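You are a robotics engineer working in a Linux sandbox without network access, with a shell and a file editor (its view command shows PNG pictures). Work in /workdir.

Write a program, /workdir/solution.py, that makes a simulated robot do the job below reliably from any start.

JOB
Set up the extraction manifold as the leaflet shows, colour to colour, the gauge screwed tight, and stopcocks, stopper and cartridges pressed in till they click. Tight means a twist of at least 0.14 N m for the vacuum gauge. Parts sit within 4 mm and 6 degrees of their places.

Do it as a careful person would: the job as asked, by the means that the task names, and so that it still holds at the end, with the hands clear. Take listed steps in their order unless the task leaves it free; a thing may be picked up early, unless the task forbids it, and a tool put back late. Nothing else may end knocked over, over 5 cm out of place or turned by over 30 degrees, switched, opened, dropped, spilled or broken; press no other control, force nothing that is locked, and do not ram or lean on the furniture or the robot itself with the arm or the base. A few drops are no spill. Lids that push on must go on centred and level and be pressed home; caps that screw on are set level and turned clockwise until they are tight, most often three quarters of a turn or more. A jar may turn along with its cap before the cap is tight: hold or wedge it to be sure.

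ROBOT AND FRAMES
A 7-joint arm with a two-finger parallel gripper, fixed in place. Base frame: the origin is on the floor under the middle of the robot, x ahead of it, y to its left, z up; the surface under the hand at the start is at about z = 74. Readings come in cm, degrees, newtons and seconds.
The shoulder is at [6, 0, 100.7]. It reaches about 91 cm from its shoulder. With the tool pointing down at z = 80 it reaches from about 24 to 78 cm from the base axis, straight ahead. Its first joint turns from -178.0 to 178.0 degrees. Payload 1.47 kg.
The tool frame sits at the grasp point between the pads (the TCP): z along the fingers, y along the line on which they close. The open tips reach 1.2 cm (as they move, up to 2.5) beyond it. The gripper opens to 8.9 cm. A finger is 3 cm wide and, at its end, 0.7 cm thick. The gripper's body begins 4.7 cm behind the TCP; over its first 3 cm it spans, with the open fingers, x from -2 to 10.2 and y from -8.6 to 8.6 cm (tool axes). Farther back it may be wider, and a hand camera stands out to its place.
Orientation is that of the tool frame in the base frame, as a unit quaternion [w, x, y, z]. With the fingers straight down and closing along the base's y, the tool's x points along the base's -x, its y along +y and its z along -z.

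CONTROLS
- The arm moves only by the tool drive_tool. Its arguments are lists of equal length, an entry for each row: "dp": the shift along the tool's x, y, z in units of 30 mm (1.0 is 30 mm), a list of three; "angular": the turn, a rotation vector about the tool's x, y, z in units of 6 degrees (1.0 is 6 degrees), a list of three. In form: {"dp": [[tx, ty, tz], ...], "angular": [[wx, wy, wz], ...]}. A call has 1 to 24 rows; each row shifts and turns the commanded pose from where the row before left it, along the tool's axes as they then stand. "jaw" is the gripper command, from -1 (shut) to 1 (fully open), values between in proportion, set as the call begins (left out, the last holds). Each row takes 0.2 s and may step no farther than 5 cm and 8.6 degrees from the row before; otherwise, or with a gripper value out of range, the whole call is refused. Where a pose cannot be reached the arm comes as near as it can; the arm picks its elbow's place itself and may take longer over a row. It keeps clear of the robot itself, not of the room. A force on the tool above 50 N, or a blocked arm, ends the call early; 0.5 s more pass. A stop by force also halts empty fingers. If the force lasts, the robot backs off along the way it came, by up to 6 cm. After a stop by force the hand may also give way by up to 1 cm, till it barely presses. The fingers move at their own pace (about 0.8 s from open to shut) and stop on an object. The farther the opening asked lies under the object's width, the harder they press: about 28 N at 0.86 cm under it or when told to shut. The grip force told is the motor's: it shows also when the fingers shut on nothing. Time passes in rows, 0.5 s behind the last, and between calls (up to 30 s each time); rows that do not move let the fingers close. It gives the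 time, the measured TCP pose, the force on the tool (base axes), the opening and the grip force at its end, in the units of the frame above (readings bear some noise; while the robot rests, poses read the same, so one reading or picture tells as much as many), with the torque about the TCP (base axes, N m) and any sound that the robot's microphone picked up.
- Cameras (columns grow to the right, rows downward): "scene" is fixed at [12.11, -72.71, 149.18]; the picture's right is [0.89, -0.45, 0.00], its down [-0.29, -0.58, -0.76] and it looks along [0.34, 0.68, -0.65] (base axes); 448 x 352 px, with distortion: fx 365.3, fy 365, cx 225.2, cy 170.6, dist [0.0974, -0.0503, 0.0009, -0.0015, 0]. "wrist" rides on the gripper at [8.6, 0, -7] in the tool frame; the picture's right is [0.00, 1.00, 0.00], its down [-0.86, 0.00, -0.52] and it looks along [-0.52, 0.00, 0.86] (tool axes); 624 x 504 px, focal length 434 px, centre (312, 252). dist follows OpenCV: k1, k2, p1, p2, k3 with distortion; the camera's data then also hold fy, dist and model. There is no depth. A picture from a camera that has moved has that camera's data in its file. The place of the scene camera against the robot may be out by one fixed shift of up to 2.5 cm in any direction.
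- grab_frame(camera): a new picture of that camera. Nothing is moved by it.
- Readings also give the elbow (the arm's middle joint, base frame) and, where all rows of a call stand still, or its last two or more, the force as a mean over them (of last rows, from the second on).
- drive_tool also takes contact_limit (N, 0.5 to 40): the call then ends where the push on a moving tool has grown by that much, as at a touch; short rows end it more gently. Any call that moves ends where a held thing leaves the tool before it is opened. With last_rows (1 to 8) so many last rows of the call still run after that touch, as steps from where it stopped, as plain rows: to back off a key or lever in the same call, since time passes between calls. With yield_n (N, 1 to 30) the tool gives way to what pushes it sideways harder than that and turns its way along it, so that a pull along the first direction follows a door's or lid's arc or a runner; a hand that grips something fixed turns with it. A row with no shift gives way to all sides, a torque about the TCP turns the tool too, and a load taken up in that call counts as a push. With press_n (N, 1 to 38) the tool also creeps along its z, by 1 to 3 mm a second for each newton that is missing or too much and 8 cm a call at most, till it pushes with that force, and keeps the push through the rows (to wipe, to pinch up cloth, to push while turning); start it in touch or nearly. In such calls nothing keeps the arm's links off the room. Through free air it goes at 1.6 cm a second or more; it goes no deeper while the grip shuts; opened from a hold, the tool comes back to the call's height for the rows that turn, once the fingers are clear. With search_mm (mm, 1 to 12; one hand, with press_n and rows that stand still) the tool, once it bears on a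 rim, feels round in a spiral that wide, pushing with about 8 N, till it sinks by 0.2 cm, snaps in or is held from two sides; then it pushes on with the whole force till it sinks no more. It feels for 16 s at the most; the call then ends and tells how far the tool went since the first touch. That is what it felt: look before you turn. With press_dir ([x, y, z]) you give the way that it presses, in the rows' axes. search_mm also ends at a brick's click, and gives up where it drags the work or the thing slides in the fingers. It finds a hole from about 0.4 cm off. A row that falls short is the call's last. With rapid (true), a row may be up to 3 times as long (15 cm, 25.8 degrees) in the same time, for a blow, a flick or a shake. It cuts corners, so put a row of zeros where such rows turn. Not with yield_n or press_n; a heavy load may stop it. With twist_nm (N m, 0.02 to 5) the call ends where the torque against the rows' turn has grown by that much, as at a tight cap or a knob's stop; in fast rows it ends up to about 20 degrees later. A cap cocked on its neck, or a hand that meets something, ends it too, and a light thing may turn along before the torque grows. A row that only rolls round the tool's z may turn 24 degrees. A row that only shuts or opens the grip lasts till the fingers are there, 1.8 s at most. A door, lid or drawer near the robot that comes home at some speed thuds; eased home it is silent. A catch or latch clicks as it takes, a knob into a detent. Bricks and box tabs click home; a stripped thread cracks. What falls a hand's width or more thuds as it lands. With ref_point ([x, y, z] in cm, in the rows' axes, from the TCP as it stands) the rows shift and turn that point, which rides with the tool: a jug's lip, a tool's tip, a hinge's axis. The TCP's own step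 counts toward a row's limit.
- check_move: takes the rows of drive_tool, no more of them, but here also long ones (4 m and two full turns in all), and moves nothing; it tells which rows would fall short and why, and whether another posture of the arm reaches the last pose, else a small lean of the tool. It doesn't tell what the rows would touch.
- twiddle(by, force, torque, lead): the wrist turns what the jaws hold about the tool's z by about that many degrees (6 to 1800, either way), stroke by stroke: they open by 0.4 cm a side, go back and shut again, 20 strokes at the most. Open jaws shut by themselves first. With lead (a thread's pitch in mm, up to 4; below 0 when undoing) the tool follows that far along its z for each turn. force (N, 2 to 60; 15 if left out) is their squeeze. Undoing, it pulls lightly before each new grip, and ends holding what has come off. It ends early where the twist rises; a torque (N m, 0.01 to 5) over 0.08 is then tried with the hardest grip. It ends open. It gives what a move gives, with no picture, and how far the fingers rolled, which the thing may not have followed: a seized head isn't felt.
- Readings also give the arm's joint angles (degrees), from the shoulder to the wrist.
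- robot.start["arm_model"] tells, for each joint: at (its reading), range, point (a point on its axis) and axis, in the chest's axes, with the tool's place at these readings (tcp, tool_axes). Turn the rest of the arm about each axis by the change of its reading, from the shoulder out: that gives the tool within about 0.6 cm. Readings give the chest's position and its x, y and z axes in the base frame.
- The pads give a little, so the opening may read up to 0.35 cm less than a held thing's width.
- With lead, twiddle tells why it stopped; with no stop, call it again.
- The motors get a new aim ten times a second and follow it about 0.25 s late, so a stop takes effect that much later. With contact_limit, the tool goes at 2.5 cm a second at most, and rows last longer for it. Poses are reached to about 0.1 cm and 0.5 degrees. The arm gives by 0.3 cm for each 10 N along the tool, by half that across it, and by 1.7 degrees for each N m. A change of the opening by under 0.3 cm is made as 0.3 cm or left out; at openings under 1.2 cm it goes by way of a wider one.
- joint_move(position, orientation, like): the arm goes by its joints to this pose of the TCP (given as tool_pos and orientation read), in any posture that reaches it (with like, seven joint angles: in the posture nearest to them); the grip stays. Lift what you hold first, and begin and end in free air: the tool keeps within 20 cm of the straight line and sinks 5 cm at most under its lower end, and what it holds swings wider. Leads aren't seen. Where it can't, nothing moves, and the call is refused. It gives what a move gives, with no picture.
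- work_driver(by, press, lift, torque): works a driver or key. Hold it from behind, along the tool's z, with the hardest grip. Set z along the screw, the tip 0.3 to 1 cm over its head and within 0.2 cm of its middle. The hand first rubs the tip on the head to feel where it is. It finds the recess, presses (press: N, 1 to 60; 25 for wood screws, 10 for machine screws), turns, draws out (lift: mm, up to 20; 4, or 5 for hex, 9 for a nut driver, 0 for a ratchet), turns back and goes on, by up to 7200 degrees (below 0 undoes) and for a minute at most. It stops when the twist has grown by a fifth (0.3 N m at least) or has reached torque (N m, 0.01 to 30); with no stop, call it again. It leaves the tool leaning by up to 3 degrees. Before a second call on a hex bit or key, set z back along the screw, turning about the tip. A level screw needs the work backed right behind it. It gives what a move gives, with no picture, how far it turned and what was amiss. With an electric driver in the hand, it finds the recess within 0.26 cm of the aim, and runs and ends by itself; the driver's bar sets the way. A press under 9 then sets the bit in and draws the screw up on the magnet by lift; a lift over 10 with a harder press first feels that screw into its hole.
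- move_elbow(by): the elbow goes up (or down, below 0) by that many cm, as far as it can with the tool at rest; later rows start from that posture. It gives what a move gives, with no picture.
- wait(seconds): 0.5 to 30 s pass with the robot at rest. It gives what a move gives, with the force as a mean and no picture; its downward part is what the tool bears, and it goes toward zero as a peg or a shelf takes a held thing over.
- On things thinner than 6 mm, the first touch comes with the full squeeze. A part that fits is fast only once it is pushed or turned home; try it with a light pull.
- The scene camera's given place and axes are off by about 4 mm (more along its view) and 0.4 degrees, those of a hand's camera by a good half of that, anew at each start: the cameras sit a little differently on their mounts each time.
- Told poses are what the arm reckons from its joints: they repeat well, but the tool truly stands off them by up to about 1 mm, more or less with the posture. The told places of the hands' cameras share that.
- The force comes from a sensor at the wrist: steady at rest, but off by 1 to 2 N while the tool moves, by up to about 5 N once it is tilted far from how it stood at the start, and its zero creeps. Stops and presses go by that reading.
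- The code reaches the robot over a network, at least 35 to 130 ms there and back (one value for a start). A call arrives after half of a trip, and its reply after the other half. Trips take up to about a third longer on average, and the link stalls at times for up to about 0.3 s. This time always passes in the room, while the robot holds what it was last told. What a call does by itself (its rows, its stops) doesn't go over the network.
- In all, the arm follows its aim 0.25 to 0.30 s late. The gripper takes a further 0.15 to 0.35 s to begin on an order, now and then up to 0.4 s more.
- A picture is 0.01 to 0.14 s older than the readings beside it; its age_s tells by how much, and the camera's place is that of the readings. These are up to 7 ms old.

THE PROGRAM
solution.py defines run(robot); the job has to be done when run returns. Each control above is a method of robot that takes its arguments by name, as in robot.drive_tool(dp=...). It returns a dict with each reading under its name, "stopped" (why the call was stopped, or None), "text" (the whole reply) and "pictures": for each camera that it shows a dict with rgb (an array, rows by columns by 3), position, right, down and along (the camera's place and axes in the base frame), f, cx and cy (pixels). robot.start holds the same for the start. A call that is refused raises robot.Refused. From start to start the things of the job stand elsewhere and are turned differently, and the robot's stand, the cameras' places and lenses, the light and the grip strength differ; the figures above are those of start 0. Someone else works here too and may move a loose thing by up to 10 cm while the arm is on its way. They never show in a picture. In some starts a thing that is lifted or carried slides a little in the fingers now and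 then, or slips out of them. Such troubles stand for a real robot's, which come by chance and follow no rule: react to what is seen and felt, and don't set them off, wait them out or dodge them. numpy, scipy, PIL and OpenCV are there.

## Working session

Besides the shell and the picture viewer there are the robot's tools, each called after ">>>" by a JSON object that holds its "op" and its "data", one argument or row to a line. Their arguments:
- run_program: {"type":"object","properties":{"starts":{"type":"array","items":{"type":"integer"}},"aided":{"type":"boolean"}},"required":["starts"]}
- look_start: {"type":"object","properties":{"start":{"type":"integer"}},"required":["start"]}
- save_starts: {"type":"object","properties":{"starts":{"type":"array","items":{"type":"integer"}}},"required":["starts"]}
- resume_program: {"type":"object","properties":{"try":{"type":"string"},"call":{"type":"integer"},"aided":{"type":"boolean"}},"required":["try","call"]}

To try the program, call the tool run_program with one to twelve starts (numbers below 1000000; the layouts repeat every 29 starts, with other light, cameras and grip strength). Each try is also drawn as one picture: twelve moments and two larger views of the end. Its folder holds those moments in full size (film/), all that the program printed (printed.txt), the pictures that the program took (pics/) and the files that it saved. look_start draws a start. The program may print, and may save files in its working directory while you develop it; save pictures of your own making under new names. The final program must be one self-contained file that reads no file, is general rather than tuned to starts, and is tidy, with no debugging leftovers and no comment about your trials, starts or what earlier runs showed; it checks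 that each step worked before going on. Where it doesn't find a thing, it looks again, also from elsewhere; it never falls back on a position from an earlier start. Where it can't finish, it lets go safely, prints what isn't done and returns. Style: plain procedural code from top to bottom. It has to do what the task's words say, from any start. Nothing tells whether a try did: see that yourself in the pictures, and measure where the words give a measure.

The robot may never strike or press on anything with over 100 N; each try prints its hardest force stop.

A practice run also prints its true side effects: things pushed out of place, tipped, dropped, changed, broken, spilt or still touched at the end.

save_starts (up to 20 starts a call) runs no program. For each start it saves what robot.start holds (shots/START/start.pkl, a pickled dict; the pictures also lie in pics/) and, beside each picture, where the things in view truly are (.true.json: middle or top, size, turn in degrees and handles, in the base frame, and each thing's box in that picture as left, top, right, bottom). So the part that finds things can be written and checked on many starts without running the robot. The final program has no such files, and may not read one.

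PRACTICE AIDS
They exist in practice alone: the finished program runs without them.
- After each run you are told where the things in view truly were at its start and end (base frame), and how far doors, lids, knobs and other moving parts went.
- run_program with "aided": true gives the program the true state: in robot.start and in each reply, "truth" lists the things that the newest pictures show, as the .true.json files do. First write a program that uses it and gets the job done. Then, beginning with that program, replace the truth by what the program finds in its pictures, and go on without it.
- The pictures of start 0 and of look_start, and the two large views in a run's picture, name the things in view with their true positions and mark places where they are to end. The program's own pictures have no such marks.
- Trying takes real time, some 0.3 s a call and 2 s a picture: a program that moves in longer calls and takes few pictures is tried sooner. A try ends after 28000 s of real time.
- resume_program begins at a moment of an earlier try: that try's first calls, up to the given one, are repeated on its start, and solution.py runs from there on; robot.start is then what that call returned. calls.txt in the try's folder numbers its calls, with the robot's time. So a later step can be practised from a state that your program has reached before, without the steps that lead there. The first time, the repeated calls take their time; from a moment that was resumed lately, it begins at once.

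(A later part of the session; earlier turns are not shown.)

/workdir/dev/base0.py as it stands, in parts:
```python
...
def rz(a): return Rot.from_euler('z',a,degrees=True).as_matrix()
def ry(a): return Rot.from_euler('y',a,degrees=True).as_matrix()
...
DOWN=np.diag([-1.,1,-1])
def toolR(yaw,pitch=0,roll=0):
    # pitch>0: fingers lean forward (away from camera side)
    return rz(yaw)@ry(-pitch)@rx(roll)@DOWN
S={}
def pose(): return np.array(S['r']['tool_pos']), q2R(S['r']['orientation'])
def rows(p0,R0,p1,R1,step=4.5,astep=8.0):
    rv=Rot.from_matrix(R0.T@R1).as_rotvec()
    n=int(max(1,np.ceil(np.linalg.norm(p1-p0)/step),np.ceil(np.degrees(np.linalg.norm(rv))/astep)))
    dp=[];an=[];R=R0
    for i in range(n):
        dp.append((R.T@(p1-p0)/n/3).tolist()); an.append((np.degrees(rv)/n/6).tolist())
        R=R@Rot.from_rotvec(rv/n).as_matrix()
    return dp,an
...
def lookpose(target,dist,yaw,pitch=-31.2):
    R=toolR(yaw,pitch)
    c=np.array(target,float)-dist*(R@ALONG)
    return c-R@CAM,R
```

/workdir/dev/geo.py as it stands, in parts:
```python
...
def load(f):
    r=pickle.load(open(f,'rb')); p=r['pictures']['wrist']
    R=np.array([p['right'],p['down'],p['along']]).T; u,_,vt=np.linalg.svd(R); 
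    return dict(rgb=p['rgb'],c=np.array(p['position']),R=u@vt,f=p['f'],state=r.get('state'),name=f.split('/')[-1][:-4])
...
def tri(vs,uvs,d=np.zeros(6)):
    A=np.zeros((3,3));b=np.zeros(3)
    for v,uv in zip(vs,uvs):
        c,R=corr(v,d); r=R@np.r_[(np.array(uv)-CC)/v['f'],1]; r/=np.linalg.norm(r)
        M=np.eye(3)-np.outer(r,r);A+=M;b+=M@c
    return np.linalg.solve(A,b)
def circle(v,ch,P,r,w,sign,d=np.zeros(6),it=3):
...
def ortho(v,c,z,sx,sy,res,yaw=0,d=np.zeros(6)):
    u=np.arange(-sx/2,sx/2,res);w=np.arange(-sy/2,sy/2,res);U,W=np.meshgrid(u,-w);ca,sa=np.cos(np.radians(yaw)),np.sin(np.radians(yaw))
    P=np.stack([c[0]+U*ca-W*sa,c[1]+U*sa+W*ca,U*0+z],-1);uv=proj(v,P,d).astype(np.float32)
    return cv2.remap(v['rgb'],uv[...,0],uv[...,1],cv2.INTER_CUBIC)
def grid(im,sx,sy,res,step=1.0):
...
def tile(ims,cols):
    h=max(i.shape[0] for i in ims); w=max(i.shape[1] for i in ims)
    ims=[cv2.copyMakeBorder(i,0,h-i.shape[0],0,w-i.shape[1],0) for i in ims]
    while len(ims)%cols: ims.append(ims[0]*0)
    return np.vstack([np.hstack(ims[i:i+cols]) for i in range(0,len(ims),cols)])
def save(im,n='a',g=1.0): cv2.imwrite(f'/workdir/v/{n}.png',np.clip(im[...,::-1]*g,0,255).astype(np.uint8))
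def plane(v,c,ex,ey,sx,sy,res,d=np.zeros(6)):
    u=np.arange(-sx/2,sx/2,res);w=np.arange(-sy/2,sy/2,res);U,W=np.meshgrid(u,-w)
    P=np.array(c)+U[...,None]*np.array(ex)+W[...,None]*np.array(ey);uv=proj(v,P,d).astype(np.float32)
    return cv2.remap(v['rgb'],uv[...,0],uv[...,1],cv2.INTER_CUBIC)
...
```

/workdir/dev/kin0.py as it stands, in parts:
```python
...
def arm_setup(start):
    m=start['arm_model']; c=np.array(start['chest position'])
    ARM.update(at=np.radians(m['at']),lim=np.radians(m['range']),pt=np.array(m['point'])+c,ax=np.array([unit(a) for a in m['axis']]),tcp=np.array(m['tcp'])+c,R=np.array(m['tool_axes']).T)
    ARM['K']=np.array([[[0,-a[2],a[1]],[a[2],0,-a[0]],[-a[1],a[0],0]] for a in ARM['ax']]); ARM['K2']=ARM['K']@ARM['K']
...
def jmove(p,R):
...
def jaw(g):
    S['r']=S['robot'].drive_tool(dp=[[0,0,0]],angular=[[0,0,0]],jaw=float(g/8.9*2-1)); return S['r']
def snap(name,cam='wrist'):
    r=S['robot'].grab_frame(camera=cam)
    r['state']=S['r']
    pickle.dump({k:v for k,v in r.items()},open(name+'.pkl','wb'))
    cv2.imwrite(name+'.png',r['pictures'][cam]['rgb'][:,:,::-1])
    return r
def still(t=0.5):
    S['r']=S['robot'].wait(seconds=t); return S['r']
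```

View /workdir/v/a.png

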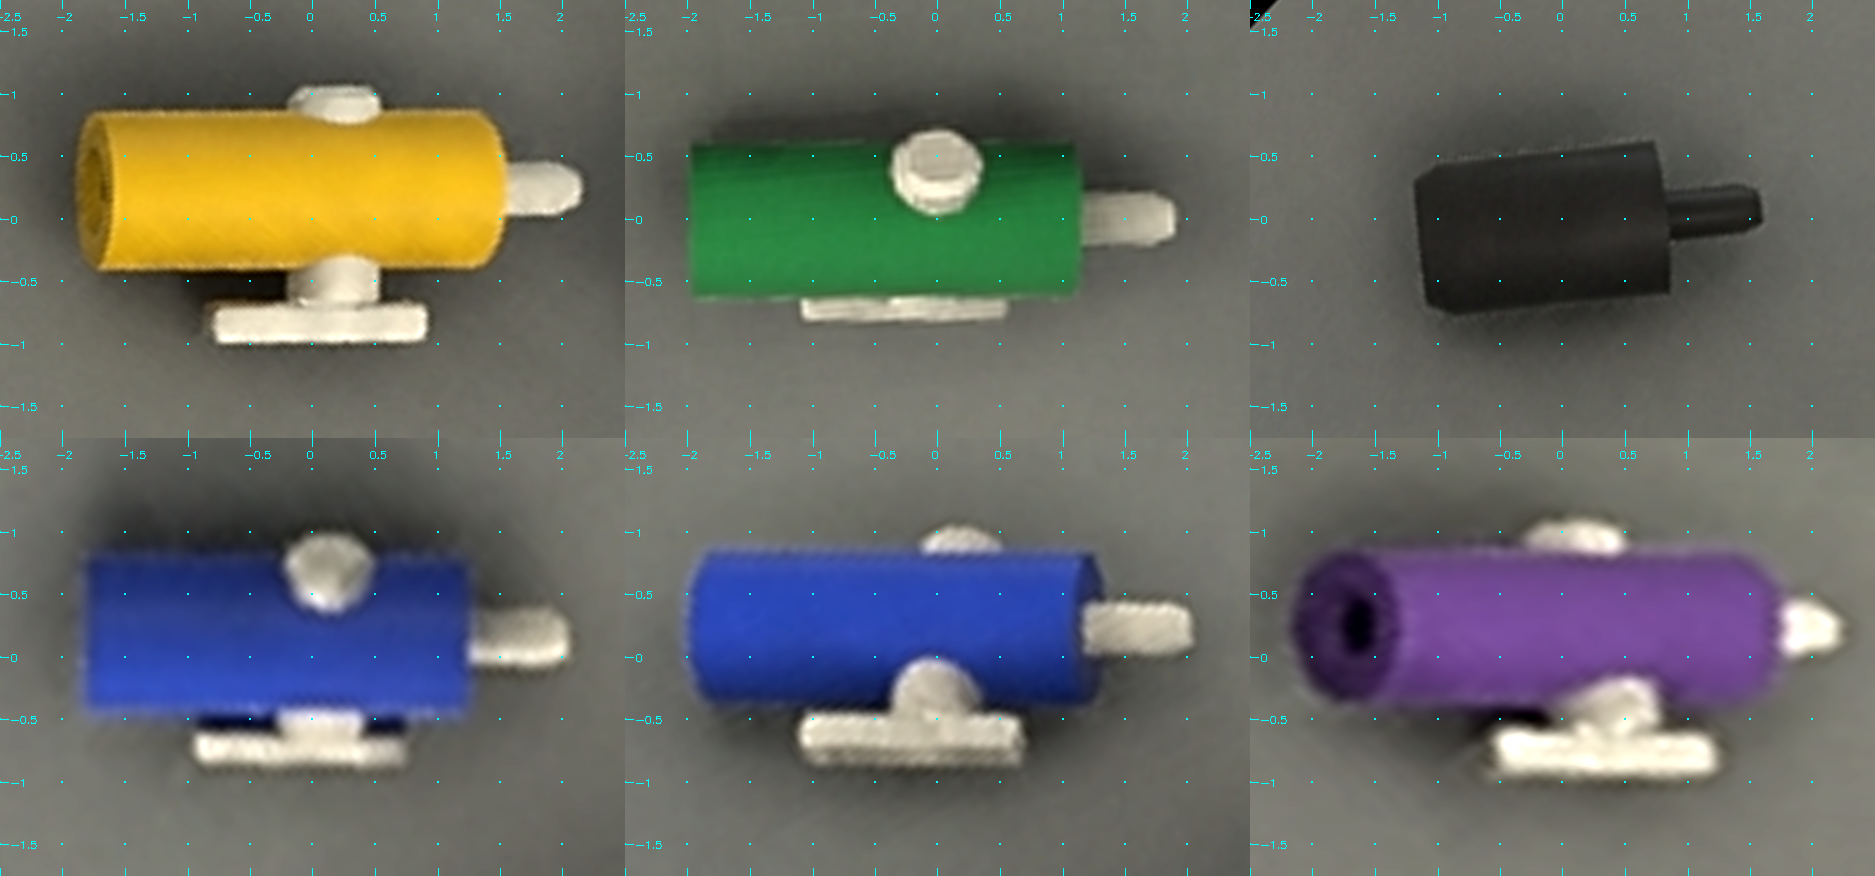

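View /workdir/v/b.png

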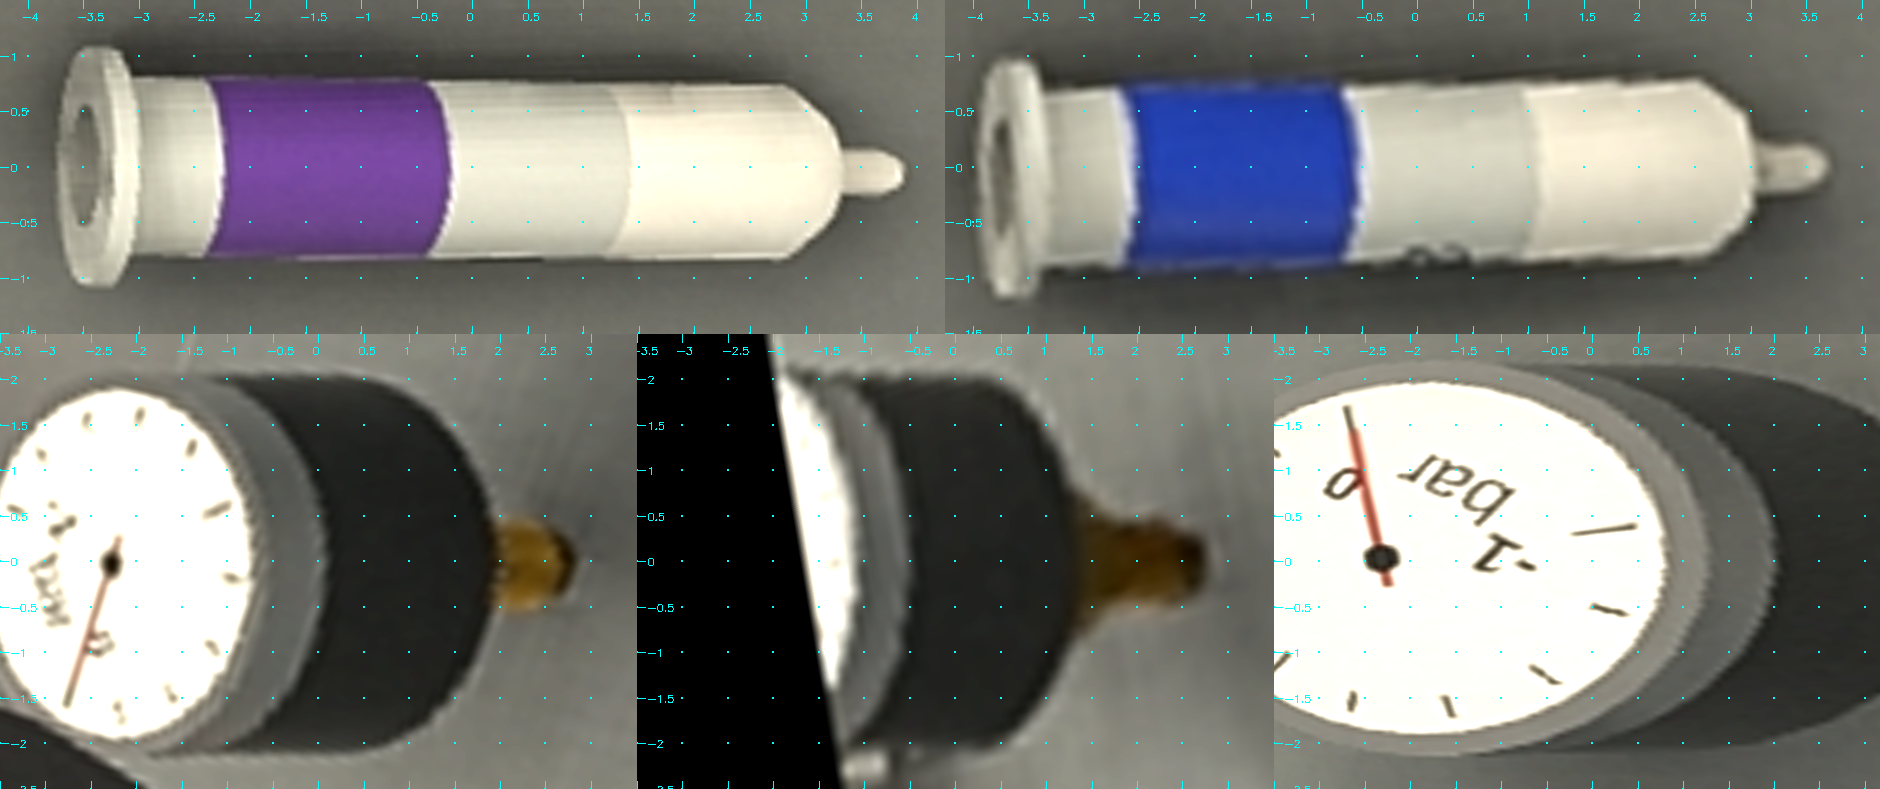

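```bash
cd /workdir/dev; cat > m2.py <<'EOF'
from geo import *
d=np.load('d0.npy')
V={v['name']:v for v in map(load,[f for f in glob.glob('../runs/004_start0/*.pkl')+glob.glob('../runs/003_start0/*.pkl') if '/g_' not in f])}
def st(im):
    g=im.astype(float);m=np.median(g);return np.clip((g-m)*4+110,0,255).astype(np.uint8)
import sys
z=float(sys.argv[1])
ims=[grid(st(ortho(V[n],[57.1,16],z,36,13,.04,90,d)),36,13,.04,2) for n in ('tank5','tank6','tank7','tank8','tank','tank10')]
save(tile(ims,2),'a')
def u(x,y,c,r): return [(x-655*c)/1.05,(y-529*r)/1.05]
print(tri([V['tank6'],V['tank8']],[u(981,203,1,0),u(270,771,0,1)],d))
EOF
python3 m2.py 85.6
```

```text
[57.06008459  5.43932355 79.72682456]
```

View /workdir/v/a.png

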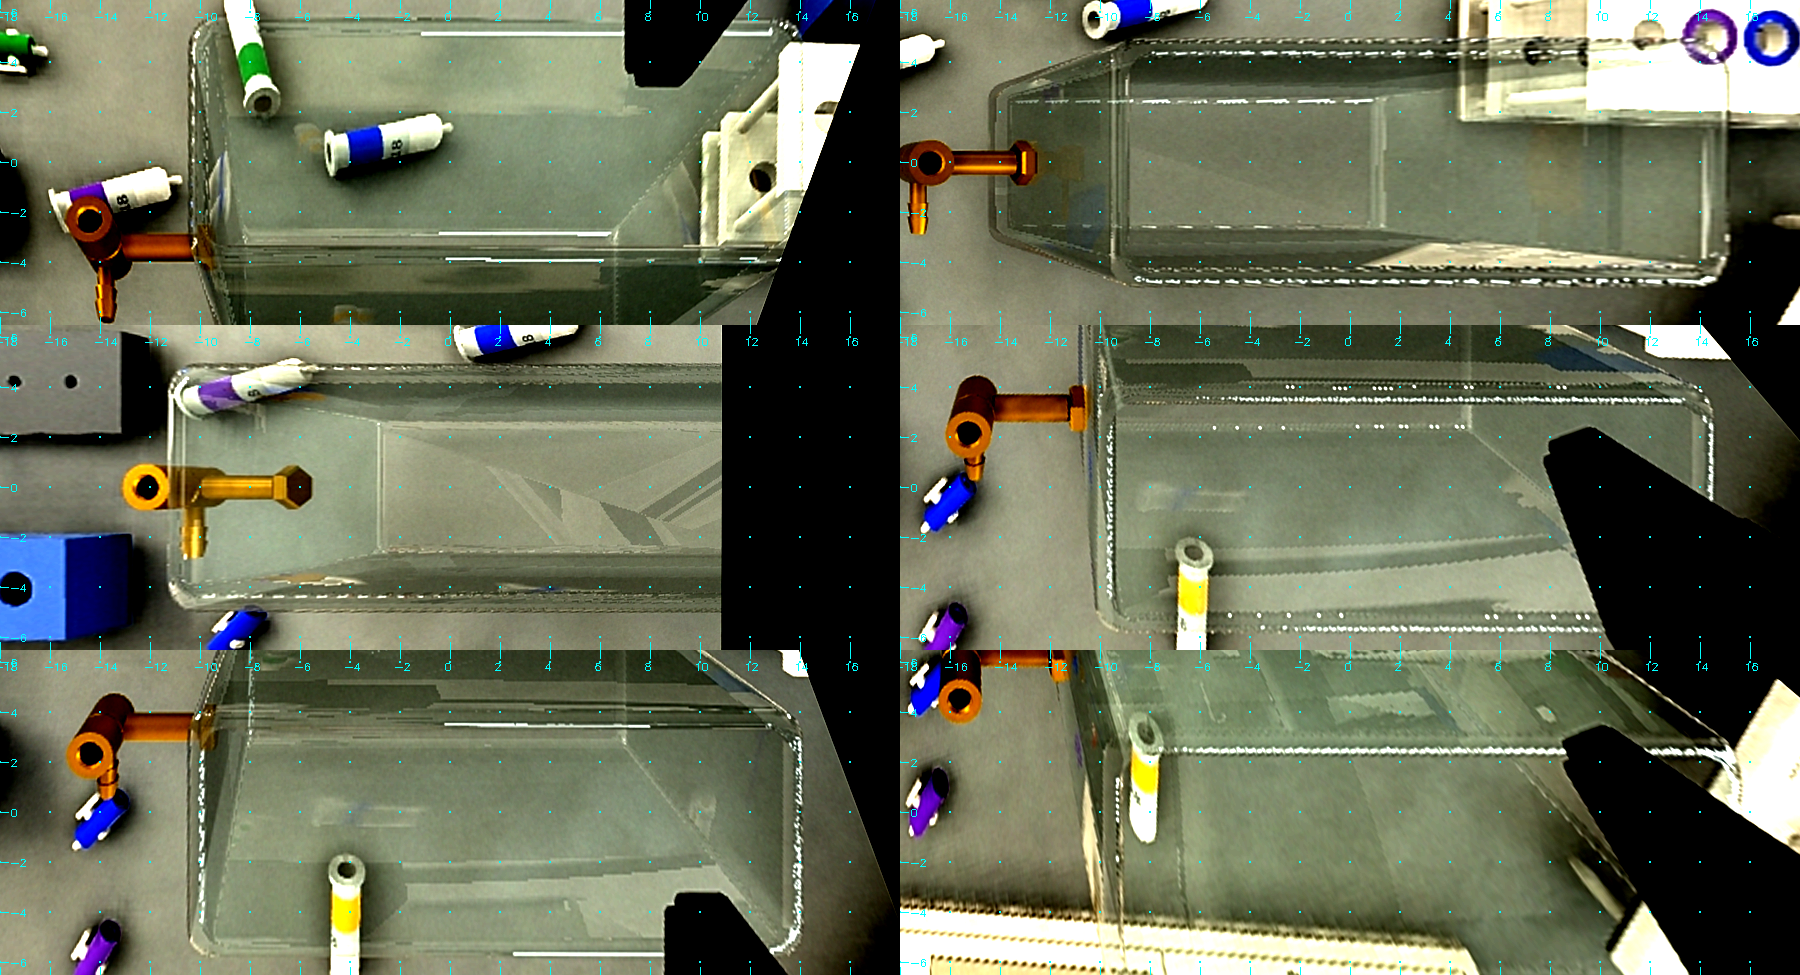

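```bash
cd /workdir/dev; cat > m2.py <<'EOF'
from geo import *
d=np.load('d0.npy')
V={v['name']:v for v in map(load,[f for f in glob.glob('../runs/004_start0/*.pkl')+glob.glob('../runs/003_start0/*.pkl') if '/g_' not in f])}
def st(im):
    g=im.astype(float);m=np.median(g);return np.clip((g-m)*4+110,0,255).astype(np.uint8)
ims=[grid(st(ortho(V[n],[57.1,17.4],z,28,12,.03,90,d)),28,12,.03,1) for n,z in (('tank6',86.6),('tank',86.6),('tank8',74),('tank6',74))]
ims+=[grid(ortho(V[n],[71.1,50.6],z,28,12,.03,-31,d),28,12,.03,1) for n,z in (('lid21',77.6),('rack',77.6))]
save(tile(ims,2),'a')
# lid features
def u(x,y,c,r): return [(x-655*c)/1.05,(y-529*r)/1.05]
vs=[V['lid21'],V['rack'],V['rack17']]
P=tri(vs,[u(1792,1334,2,2),[(1256-998)/1.6,(1005-806)/1.6],u(1898,60,2,0)],d);print('red port',P)
for v in vs: print(v['name'],circle(v,v['rgb'].mean(2).astype(float),P,0.25,0.15,1,d),circle(v,255-v['rgb'].min(2).astype(float),P-[0,0,1],1.25,0.4,-1,d))
print('corner',tri([V['lid21'],V['rack15'],V['rack17']],[u(1887,1241,2,2),u(186,119,0,0),u(1766,103,2,0)],d))
ims=[grid(plane(V['tubes28'],[39.5,49.2,79.5],[0.087,0.996,0],[0,0,1],20,12,.022,d),20,12,.022,1),grid(plane(V['lid21'],np.array([71.1,50.6,77.5]),[np.cos(-.541),np.sin(-.541),0],[0,0,1],20,8,.022,d),20,8,.022,1)]
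save(tile(ims,2),'b',1.3)
EOF
python3 m2.py
```

```text
red port [54.238848   46.06213064 88.17883006]
lid21 (array([54.17891738, 45.95818389, 88.17883006]), np.float64(0.13742292844003887), np.float64(0.023819502568847746)) (array([54.29167118, 46.24440193, 87.17883006]), np.float64(1.209713915473923), np.float64(0.07229297036166193))
rack (array([54.28823845, 45.95182335, 88.17883006]), np.float64(0.34993137129440255), np.float64(0.03864561118506747)) (array([54.41880062, 46.20194679, 87.17883006]), np.float64(1.2967239157817327), np.float64(0.06507572225411701))
rack17 (array([54.18446335, 46.05887678, 88.17883006]), np.float64(0.3173869185238038), np.float64(0.028125468882259856)) (array([54.23660458, 45.92553643, 87.17883006]), np.float64(1.2621675919202775), np.float64(0.04767418340417405))
corner [58.05074341 52.44398439 77.4261772 ]
```

View /workdir/v/a.png

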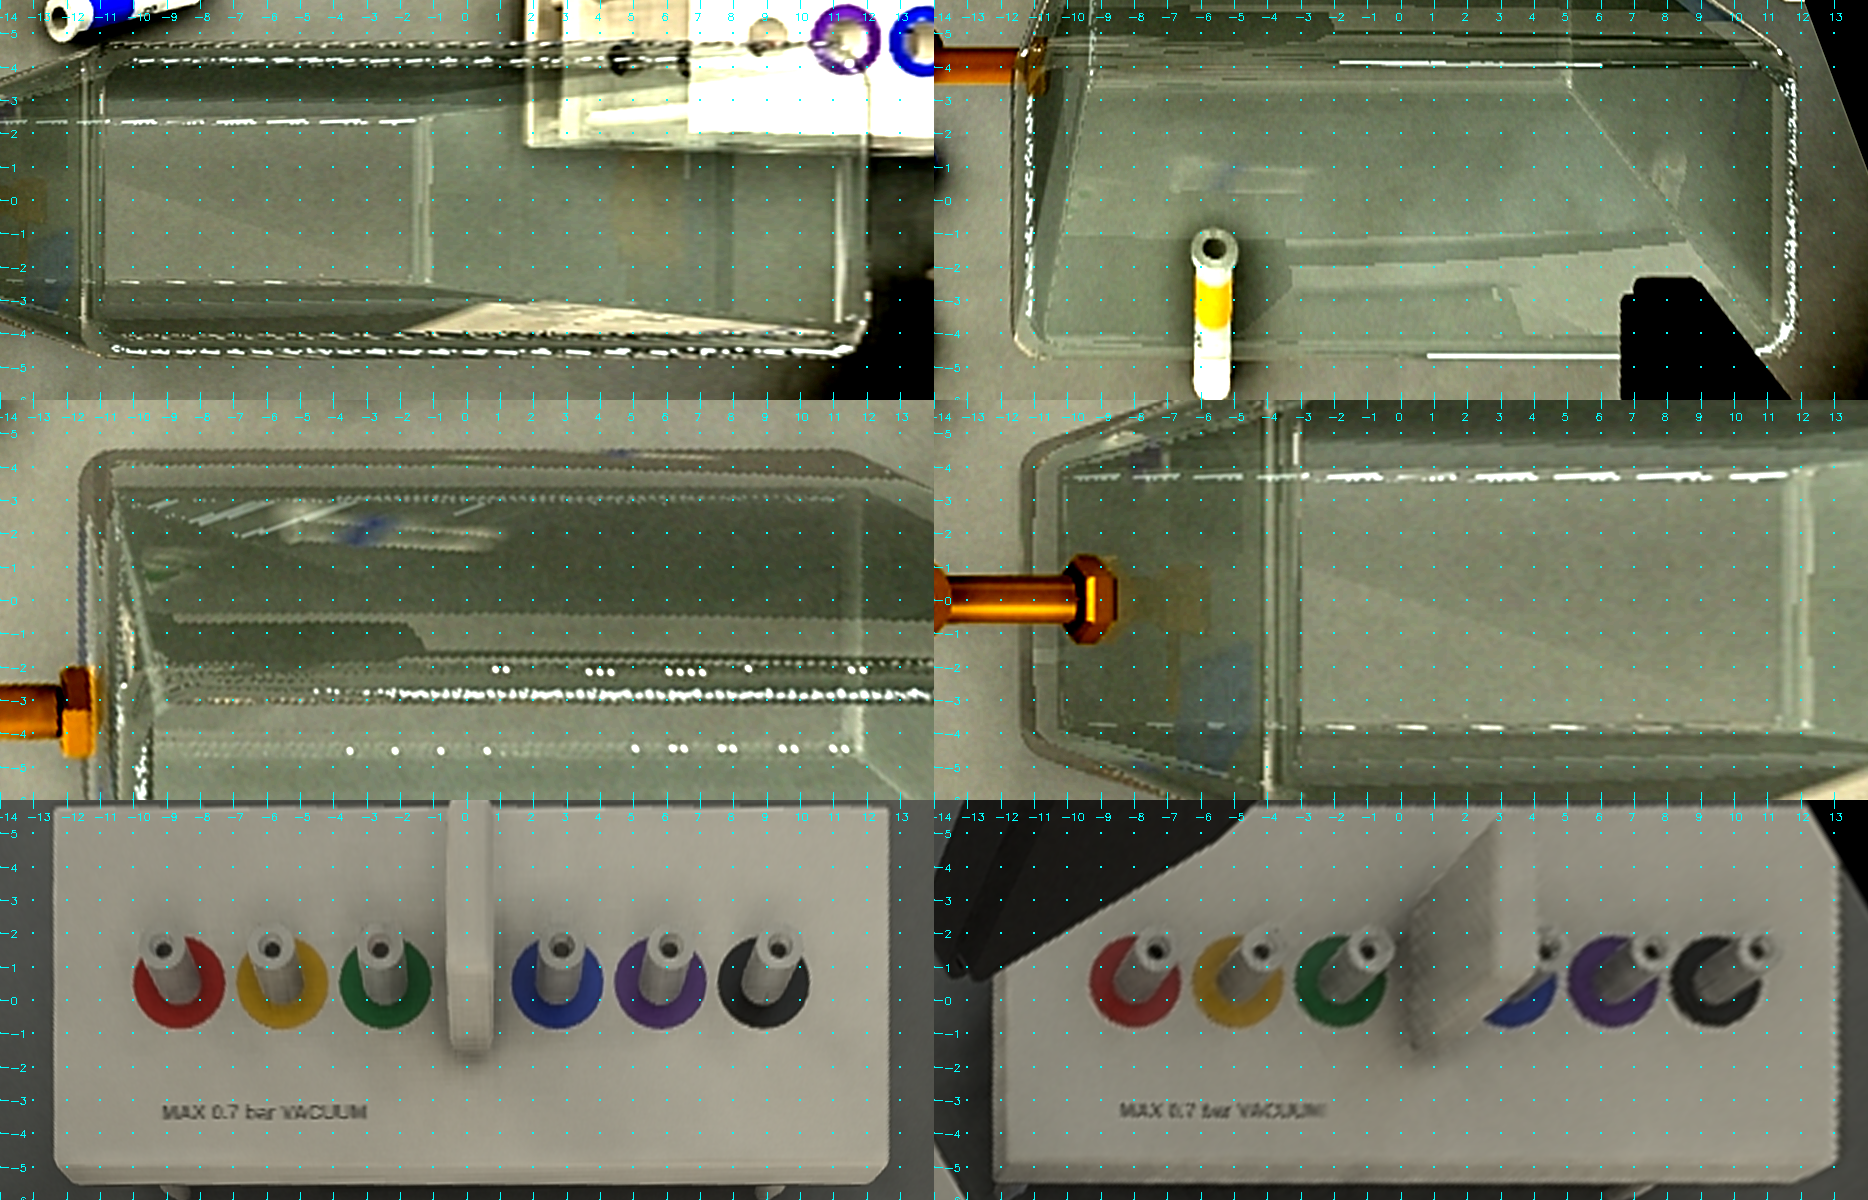

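View /workdir/v/b.png

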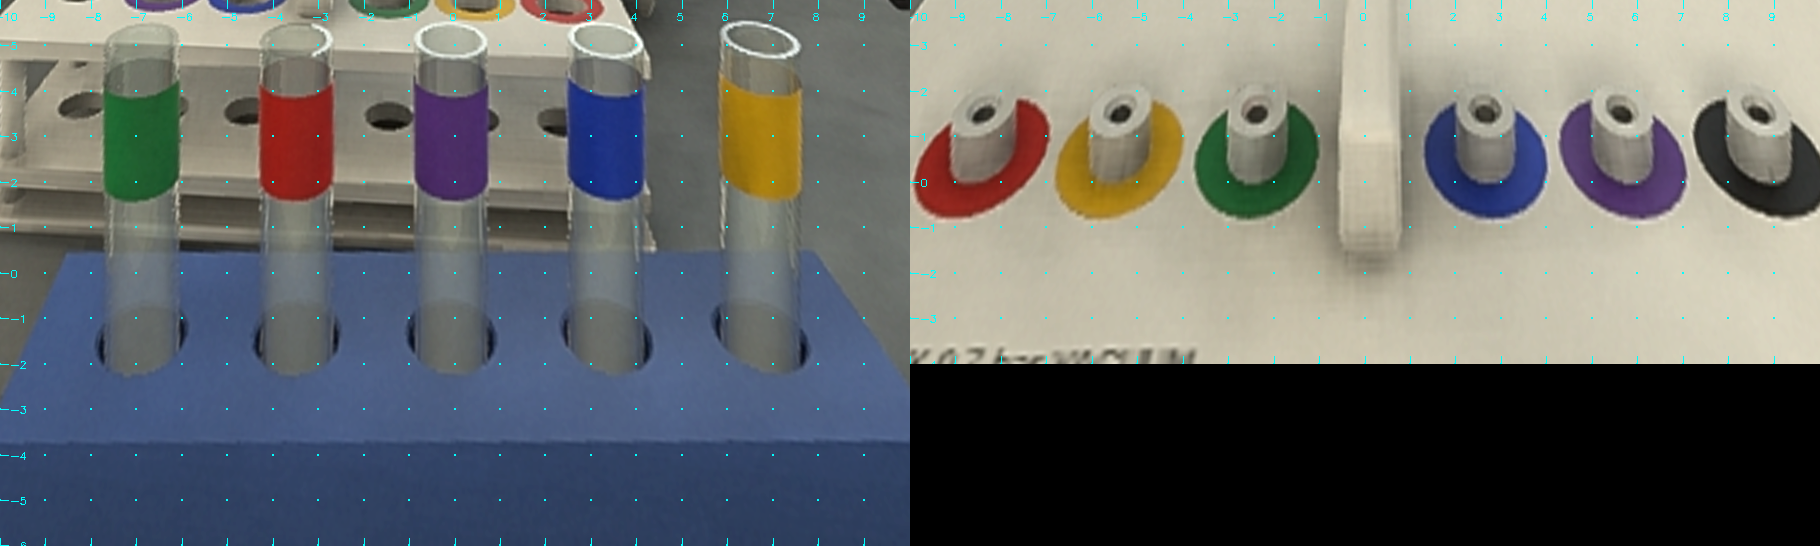

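```bash
cd /workdir
cat > dev/exp0.py <<'EOF'
Z3=[[0,0,0]]
def show(tag,r=None):
    r=r or S['r']
    extra={k:v for k,v in r.items() if k not in ('text','t','tool_pos','orientation','ft_force','ft_torque','finger_gap','grip_force','joint angles','elbow',"joints allow a turn about the tool's z of",'chest position','chest axes','truth','pictures','stopped')}
    print(tag,'t',r['t'],r['tool_pos'],'F',r['ft_force'],'T',r['ft_torque'],'gap',r['finger_gap'],r['grip_force'],r['stopped'] or '',extra or '')
def line(p,R,step=2.5,astep=6,rest=2,**kw):
    p0,R0=pose(); dp,an=rows(p0,R0,np.array(p,float),R,step,astep); dp+=Z3*rest; an+=Z3*rest
    for i in range(0,len(dp),24):
        S['r']=S['robot'].drive_tool(dp=dp[i:i+24],angular=an[i:i+24],**kw)
        if S['r']['stopped']: break
    return S['r']
def err(p,R):
    p0,R0=pose(); return (p0-p).round(2),np.degrees(Rot.from_matrix(R0@R.T).as_rotvec()).round(2)
def exact(p,R,tag=''):
    p=np.array(p,float)
    for k in range(3):
        line(p,R); e=err(p,R); print('  exact',tag,k,e)
        if np.abs(e[0]).max()<0.035 and np.abs(e[1]).max()<0.25: break
def down(d,limit=2.5,step=0.05,tag='down'):
    p,R=pose(); line(p-[0,0,d],R,step=step,rest=0,contact_limit=limit); show(tag)
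def up(d,**kw):
    p,R=pose(); line(p+[0,0,d],R,**kw)
def hop(p,R,h=100):
    p0,R0=pose()
    if p0[2]<h-1: line([p0[0],p0[1],h],R0,rest=0)
    jmove([p[0],p[1],max(h,p[2])],R)
    line(p,R)
EOF
sed -i "s/    print('jm',np.round.*//" dev/kin0.py
cat dev/base0.py dev/kin0.py dev/exp0.py > solution.py; cat >> solution.py <<'EOF'
def run(robot):
    S['robot']=robot; S['r']=robot.start; arm_setup(robot.start)
    jmove([50,-20,105],toolR(170))
    jaw(2.4)
    for pi in (0,30,60,-30):
        R=toolR(150,pi); c=np.array([-1.6*np.sign(pi),0,2.5]); p=np.array([58,-42,74.6])-R@c
        hop(p+[0,0,1],R,88); exact(p,R,f'p{pi}')
        down(1.2); still(); show('rest'); p1,R1=pose(); print('corner',p1+R1@c)
        up(0.1); show('up'); up(0.1); show('up')
    # gauge
    up(10); jaw(6.5); R=toolR(140); g=np.array([37.87,-28.92,78.85])
    hop(g+[0,0,4],R,92); snap('g_pre'); exact(g+[0,0,0.5],R); jaw(0); show('grip'); up(3); show('lift'); snap('g_in')
    R=toolR(110); b=np.array([57.097,0.254,82.0])
    hop(b+[0,0,4.85+0.5+1.5],R,96); snap('g_over'); exact(b+[0,0,4.85+0.5+0.3],R); down(1.2,3); down(1.2,4); snap('g_set')
    for k in range(3):
        S['r']=robot.twiddle(by=1080,force=15,torque=0.2,lead=1.0); show('twiddle'); print(S['r']['text'][-300:])
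        if S['r']['stopped'] or 'tight' in S['r']['text'] or 'twist' in S['r']['text']: break
    jaw(6.5); up(5); snap('g_done')
    # rack
    jaw(3); R=toolR(178.7); c=np.array([51.04,44.59,85.3])
    hop(c+[0,0,5],R,98); exact(c+[0,0,-0.3],R); jaw(0); show('grip'); up(2); still(); show('lift'); snap('r_in')
    R=toolR(180); t=np.array([57.1,17.6,0])
    hop(t+[0,0,85+13.6],R,101); snap('r_over'); exact(t+[0,0,85+13.0],R); down(1.2,3); down(10.5,4,0.45); down(1.5,3); still(); show('set'); jaw(2.6); show('open'); up(6); snap('r_done')
    # tubes
    for (x,y),o in (((38.9,42.4),-2.5),((39.8,52.5),2.5),((39.2,45.8),-8.5)):
        jaw(3.2); R=toolR(85); c=np.array([x,y,84.5])
        hop(c+[0,0,5],R,98); exact(c+[0,0,0.5],R); jaw(0); show('grip'); up(5); show('lift'); snap(f't_in{o}')
        R=toolR(90); t=np.array([57.1,17.6-o,0])
        hop(t+[0,0,80.8+10.5+1],R,100); snap(f't_over{o}'); exact(t+[0,0,80.8+10.5+0.3],R); down(1.2,3); down(4,3,0.25); down(1.2,3); jaw(2.6); show('open'); up(6); snap(f't_done{o}')
    # lid
    jaw(2.2); R=toolR(239,-0)@np.eye(3); R=toolR(59,0); R=rz(59)@ry(-42)@rz(180)@DOWN
    c=np.array([71.1,50.6,78.3])-R@[-1.6,0,2.5]+0.7*np.array([np.cos(np.radians(59)),np.sin(np.radians(59)),0])*-1
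    hop(c+[0,0,4],R,92); snap('l_pre'); exact(c,R); jaw(0); show('grip'); up(1.5); still(); show('lift'); snap('l_in')
    p,_=pose(); line([57,46,p[2]],R); down(2.4,3,0.1); jaw(2.2); up(4)
    for i,(y,pi) in enumerate(((239,0),(149,0),(329,0),(329,40))):
        p,R=lookpose([57,46,78]+np.array([71.1,50.6,0])-[c[0],c[1],0],22,y,pi); hop(p,R,96); snap(f'l_{i}')
EOF
```

```text
(no output)
```

>>> {"op": "run_program", "data": {
  "starts": [0]
}}

```text
start 0: the program ran to its end; ended at 388 s after 192 calls; force stops 0; side effects: none; picture: runs/005_start0/film.png
truly, at the start (base frame, cm): collection rack middle [51.0, 44.6, 79.6], turned -91.0 degrees; manifold lid middle [71.1, 50.6, 77.3], turned -31.0 degrees; red collection tube middle [39.2, 45.8, 79.5], turned -95.0 degrees; yellow collection tube middle [40.1, 55.9, 79.5], turned -95.0 degrees; green collection tube middle [38.9, 42.4, 79.5], turned -95.0 degrees; blue collection tube middle [39.8, 52.5, 79.5], turned -95.0 degrees; purple collection tube middle [39.5, 49.2, 79.5], turned -95.0 degrees; red stopcock middle [82.5, -18.0, 74.7], turned 9.0 degrees; red extraction cartridge middle [39.9, -37.4, 74.9], turned 130.0 degrees; yellow stopcock middle [36.8, -9.0, 74.5], turned -139.0 degrees; yellow extraction cartridge middle [71.7, 12.3, 74.9], turned -1.0 degrees; green stopcock middle [42.4, -6.8, 74.5], turned -6.0 degrees; green extraction cartridge middle [42.2, 7.0, 74.9], turned -167.0 degrees; blue stopcock middle [65.6, -2.2, 74.5], turned -133.0 degrees; blue extraction cartridge middle [47.9, 15.3, 74.9], turned 104.0 degrees; purple stopcock middle [73.5, -2.4, 74.5], turned -120.0 degrees
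truly, at the end (base frame, cm): collection rack middle [57.0, 17.6, 80.4], turned -90.0 degrees; manifold lid middle [57.7, 47.1, 77.3], turned -31.0 degrees; red collection tube middle [57.1, 26.1, 80.3], turned -90.0 degrees; yellow collection tube middle [40.1, 55.9, 79.5], turned -95.0 degrees; green collection tube middle [57.1, 20.1, 80.3], turned -91.0 degrees; blue collection tube middle [57.1, 15.0, 80.3], turned -90.0 degrees; purple collection tube middle [39.5, 49.2, 79.5], turned -95.0 degrees; red stopcock middle [82.5, -18.0, 74.7], turned 9.0 degrees; red extraction cartridge middle [39.9, -37.4, 74.9], turned 130.0 degrees; yellow stopcock middle [36.8, -9.0, 74.5], turned -139.0 degrees; yellow extraction cartridge middle [71.7, 12.3, 74.9], turned -1.0 degrees; green stopcock middle [42.4, -6.8, 74.5], turned -6.0 degrees; green extraction cartridge middle [42.2, 7.0, 74.9], turned -167.0 degrees; blue stopcock middle [65.6, -2.2, 74.5], turned -133.0 degrees; blue extraction cartridge middle [47.9, 15.3, 74.9], turned 104.0 degrees; purple stopcock middle [73.5, -2.4, 74.5], turned -120.0 degrees
manded pose now lies on the row's line, as far along as the tool got"}
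open t 304.0 [57.08, 15.11, 85.8] F [-0.5, -0.5, 0.2] T [0.07, -0.07, 0.0] gap 2.6 0.1  {'mean force': [-0.37, -0.46, 0.32]}
  exact  0 (array([-0.02,  0.  , -0.02]), array([ 0.16, -0.01,  0.06]))
grip t 314.7 [39.18, 45.8, 84.99] F [-0.4, -0.3, 0.2] T [0.06, -0.07, 0.0] gap 1.6 27.9  {'mean force': [-0.45, -0.3, 0.13]}
lift t 316.1 [39.22, 45.84, 90.01] F [-0.5, -0.1, -0.2] T [0.02, -0.07, -0.01] gap 1.6 27.8  {'mean force': [-0.6, -0.51, 0.08]}
  exact  0 (array([ 0.05, -0.05,  0.02]), array([-0.16,  0.  ,  0.16]))
  exact  1 (array([-0.05,  0.  , -0.1 ]), array([-0.08, -0.08, -0.4 ]))
  exact  2 (array([ 0.03, -0.05,  0.02]), array([ 0.41, -0.24,  0.16]))
down t 331.3 [57.06, 26.11, 90.41] F [-1.0, 0.4, 0.7] T [0.03, 0.03, -0.01] gap 1.6 28.0  
down t 335.2 [57.11, 26.15, 86.35] F [-0.8, -0.2, 0.1] T [0.03, -0.12, 0.0] gap 1.6 27.9  
down t 338.7 [57.11, 26.15, 85.78] F [-0.4, -0.2, 0.3] T [0.03, -0.07, -0.01] gap 1.6 27.7 stopped in row 15: the force on the tool changed by as much as was asked; the commanded pose now lies on the row's line, as far along as the tool got {'stopped in row 15': "the force on the tool changed by as much as was asked; the commanded pose now lies on the row's line, as far along as the tool got"}
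open t 340.0 [57.11, 26.15, 85.78] F [-0.5, -0.4, 0.2] T [0.04, -0.07, 0.0] gap 2.6 0.0  {'mean force': [-0.48, -0.35, 0.17]}
  exact  0 (array([-0.01,  0.  ,  0.03]), array([ 0.28, -0.05,  0.27]))
  exact  1 (array([-0.01,  0.01,  0.04]), array([-0.15,  0.09, -0.27]))
  exact  2 (array([ 0.01,  0.  , -0.07]), array([-0.11,  0.2 ,  0.15]))
grip t 354.0 [70.49, 49.59, 81.17] F [-0.5, -0.7, 1.0] T [-0.04, 0.2, 0.06] gap 1.2 27.9  {'mean force': [0.28, -0.13, 0.92]}
lift t 356.3 [70.5, 49.55, 82.64] F [0.5, 0.0, -2.3] T [-0.14, 0.13, 0.03] gap 1.2 28.0  {'mean force': [0.35, 0.04, -2.22]}
down t 363.1 [57.05, 46.09, 81.19] F [0.4, -0.1, -1.7] T [-0.11, 0.13, 0.02] gap 1.2 28.2 stopped in row 19: the force on the tool changed by as much as was asked; the commanded pose now lies on the row's line, as far along as the tool got {'stopped in row 19': "the force on the tool changed by as much as was asked; the commanded pose now lies on the row's line, as far along as the tool got"}
refused it found no way there; nothing moved [ 43.  57.  -0.  34.   0.  89. -16.] 3.349174708249915
refused it found no way there; nothing moved [40. 63.  0. 22. -0. 95. 71.] 1.2942961165882252
```

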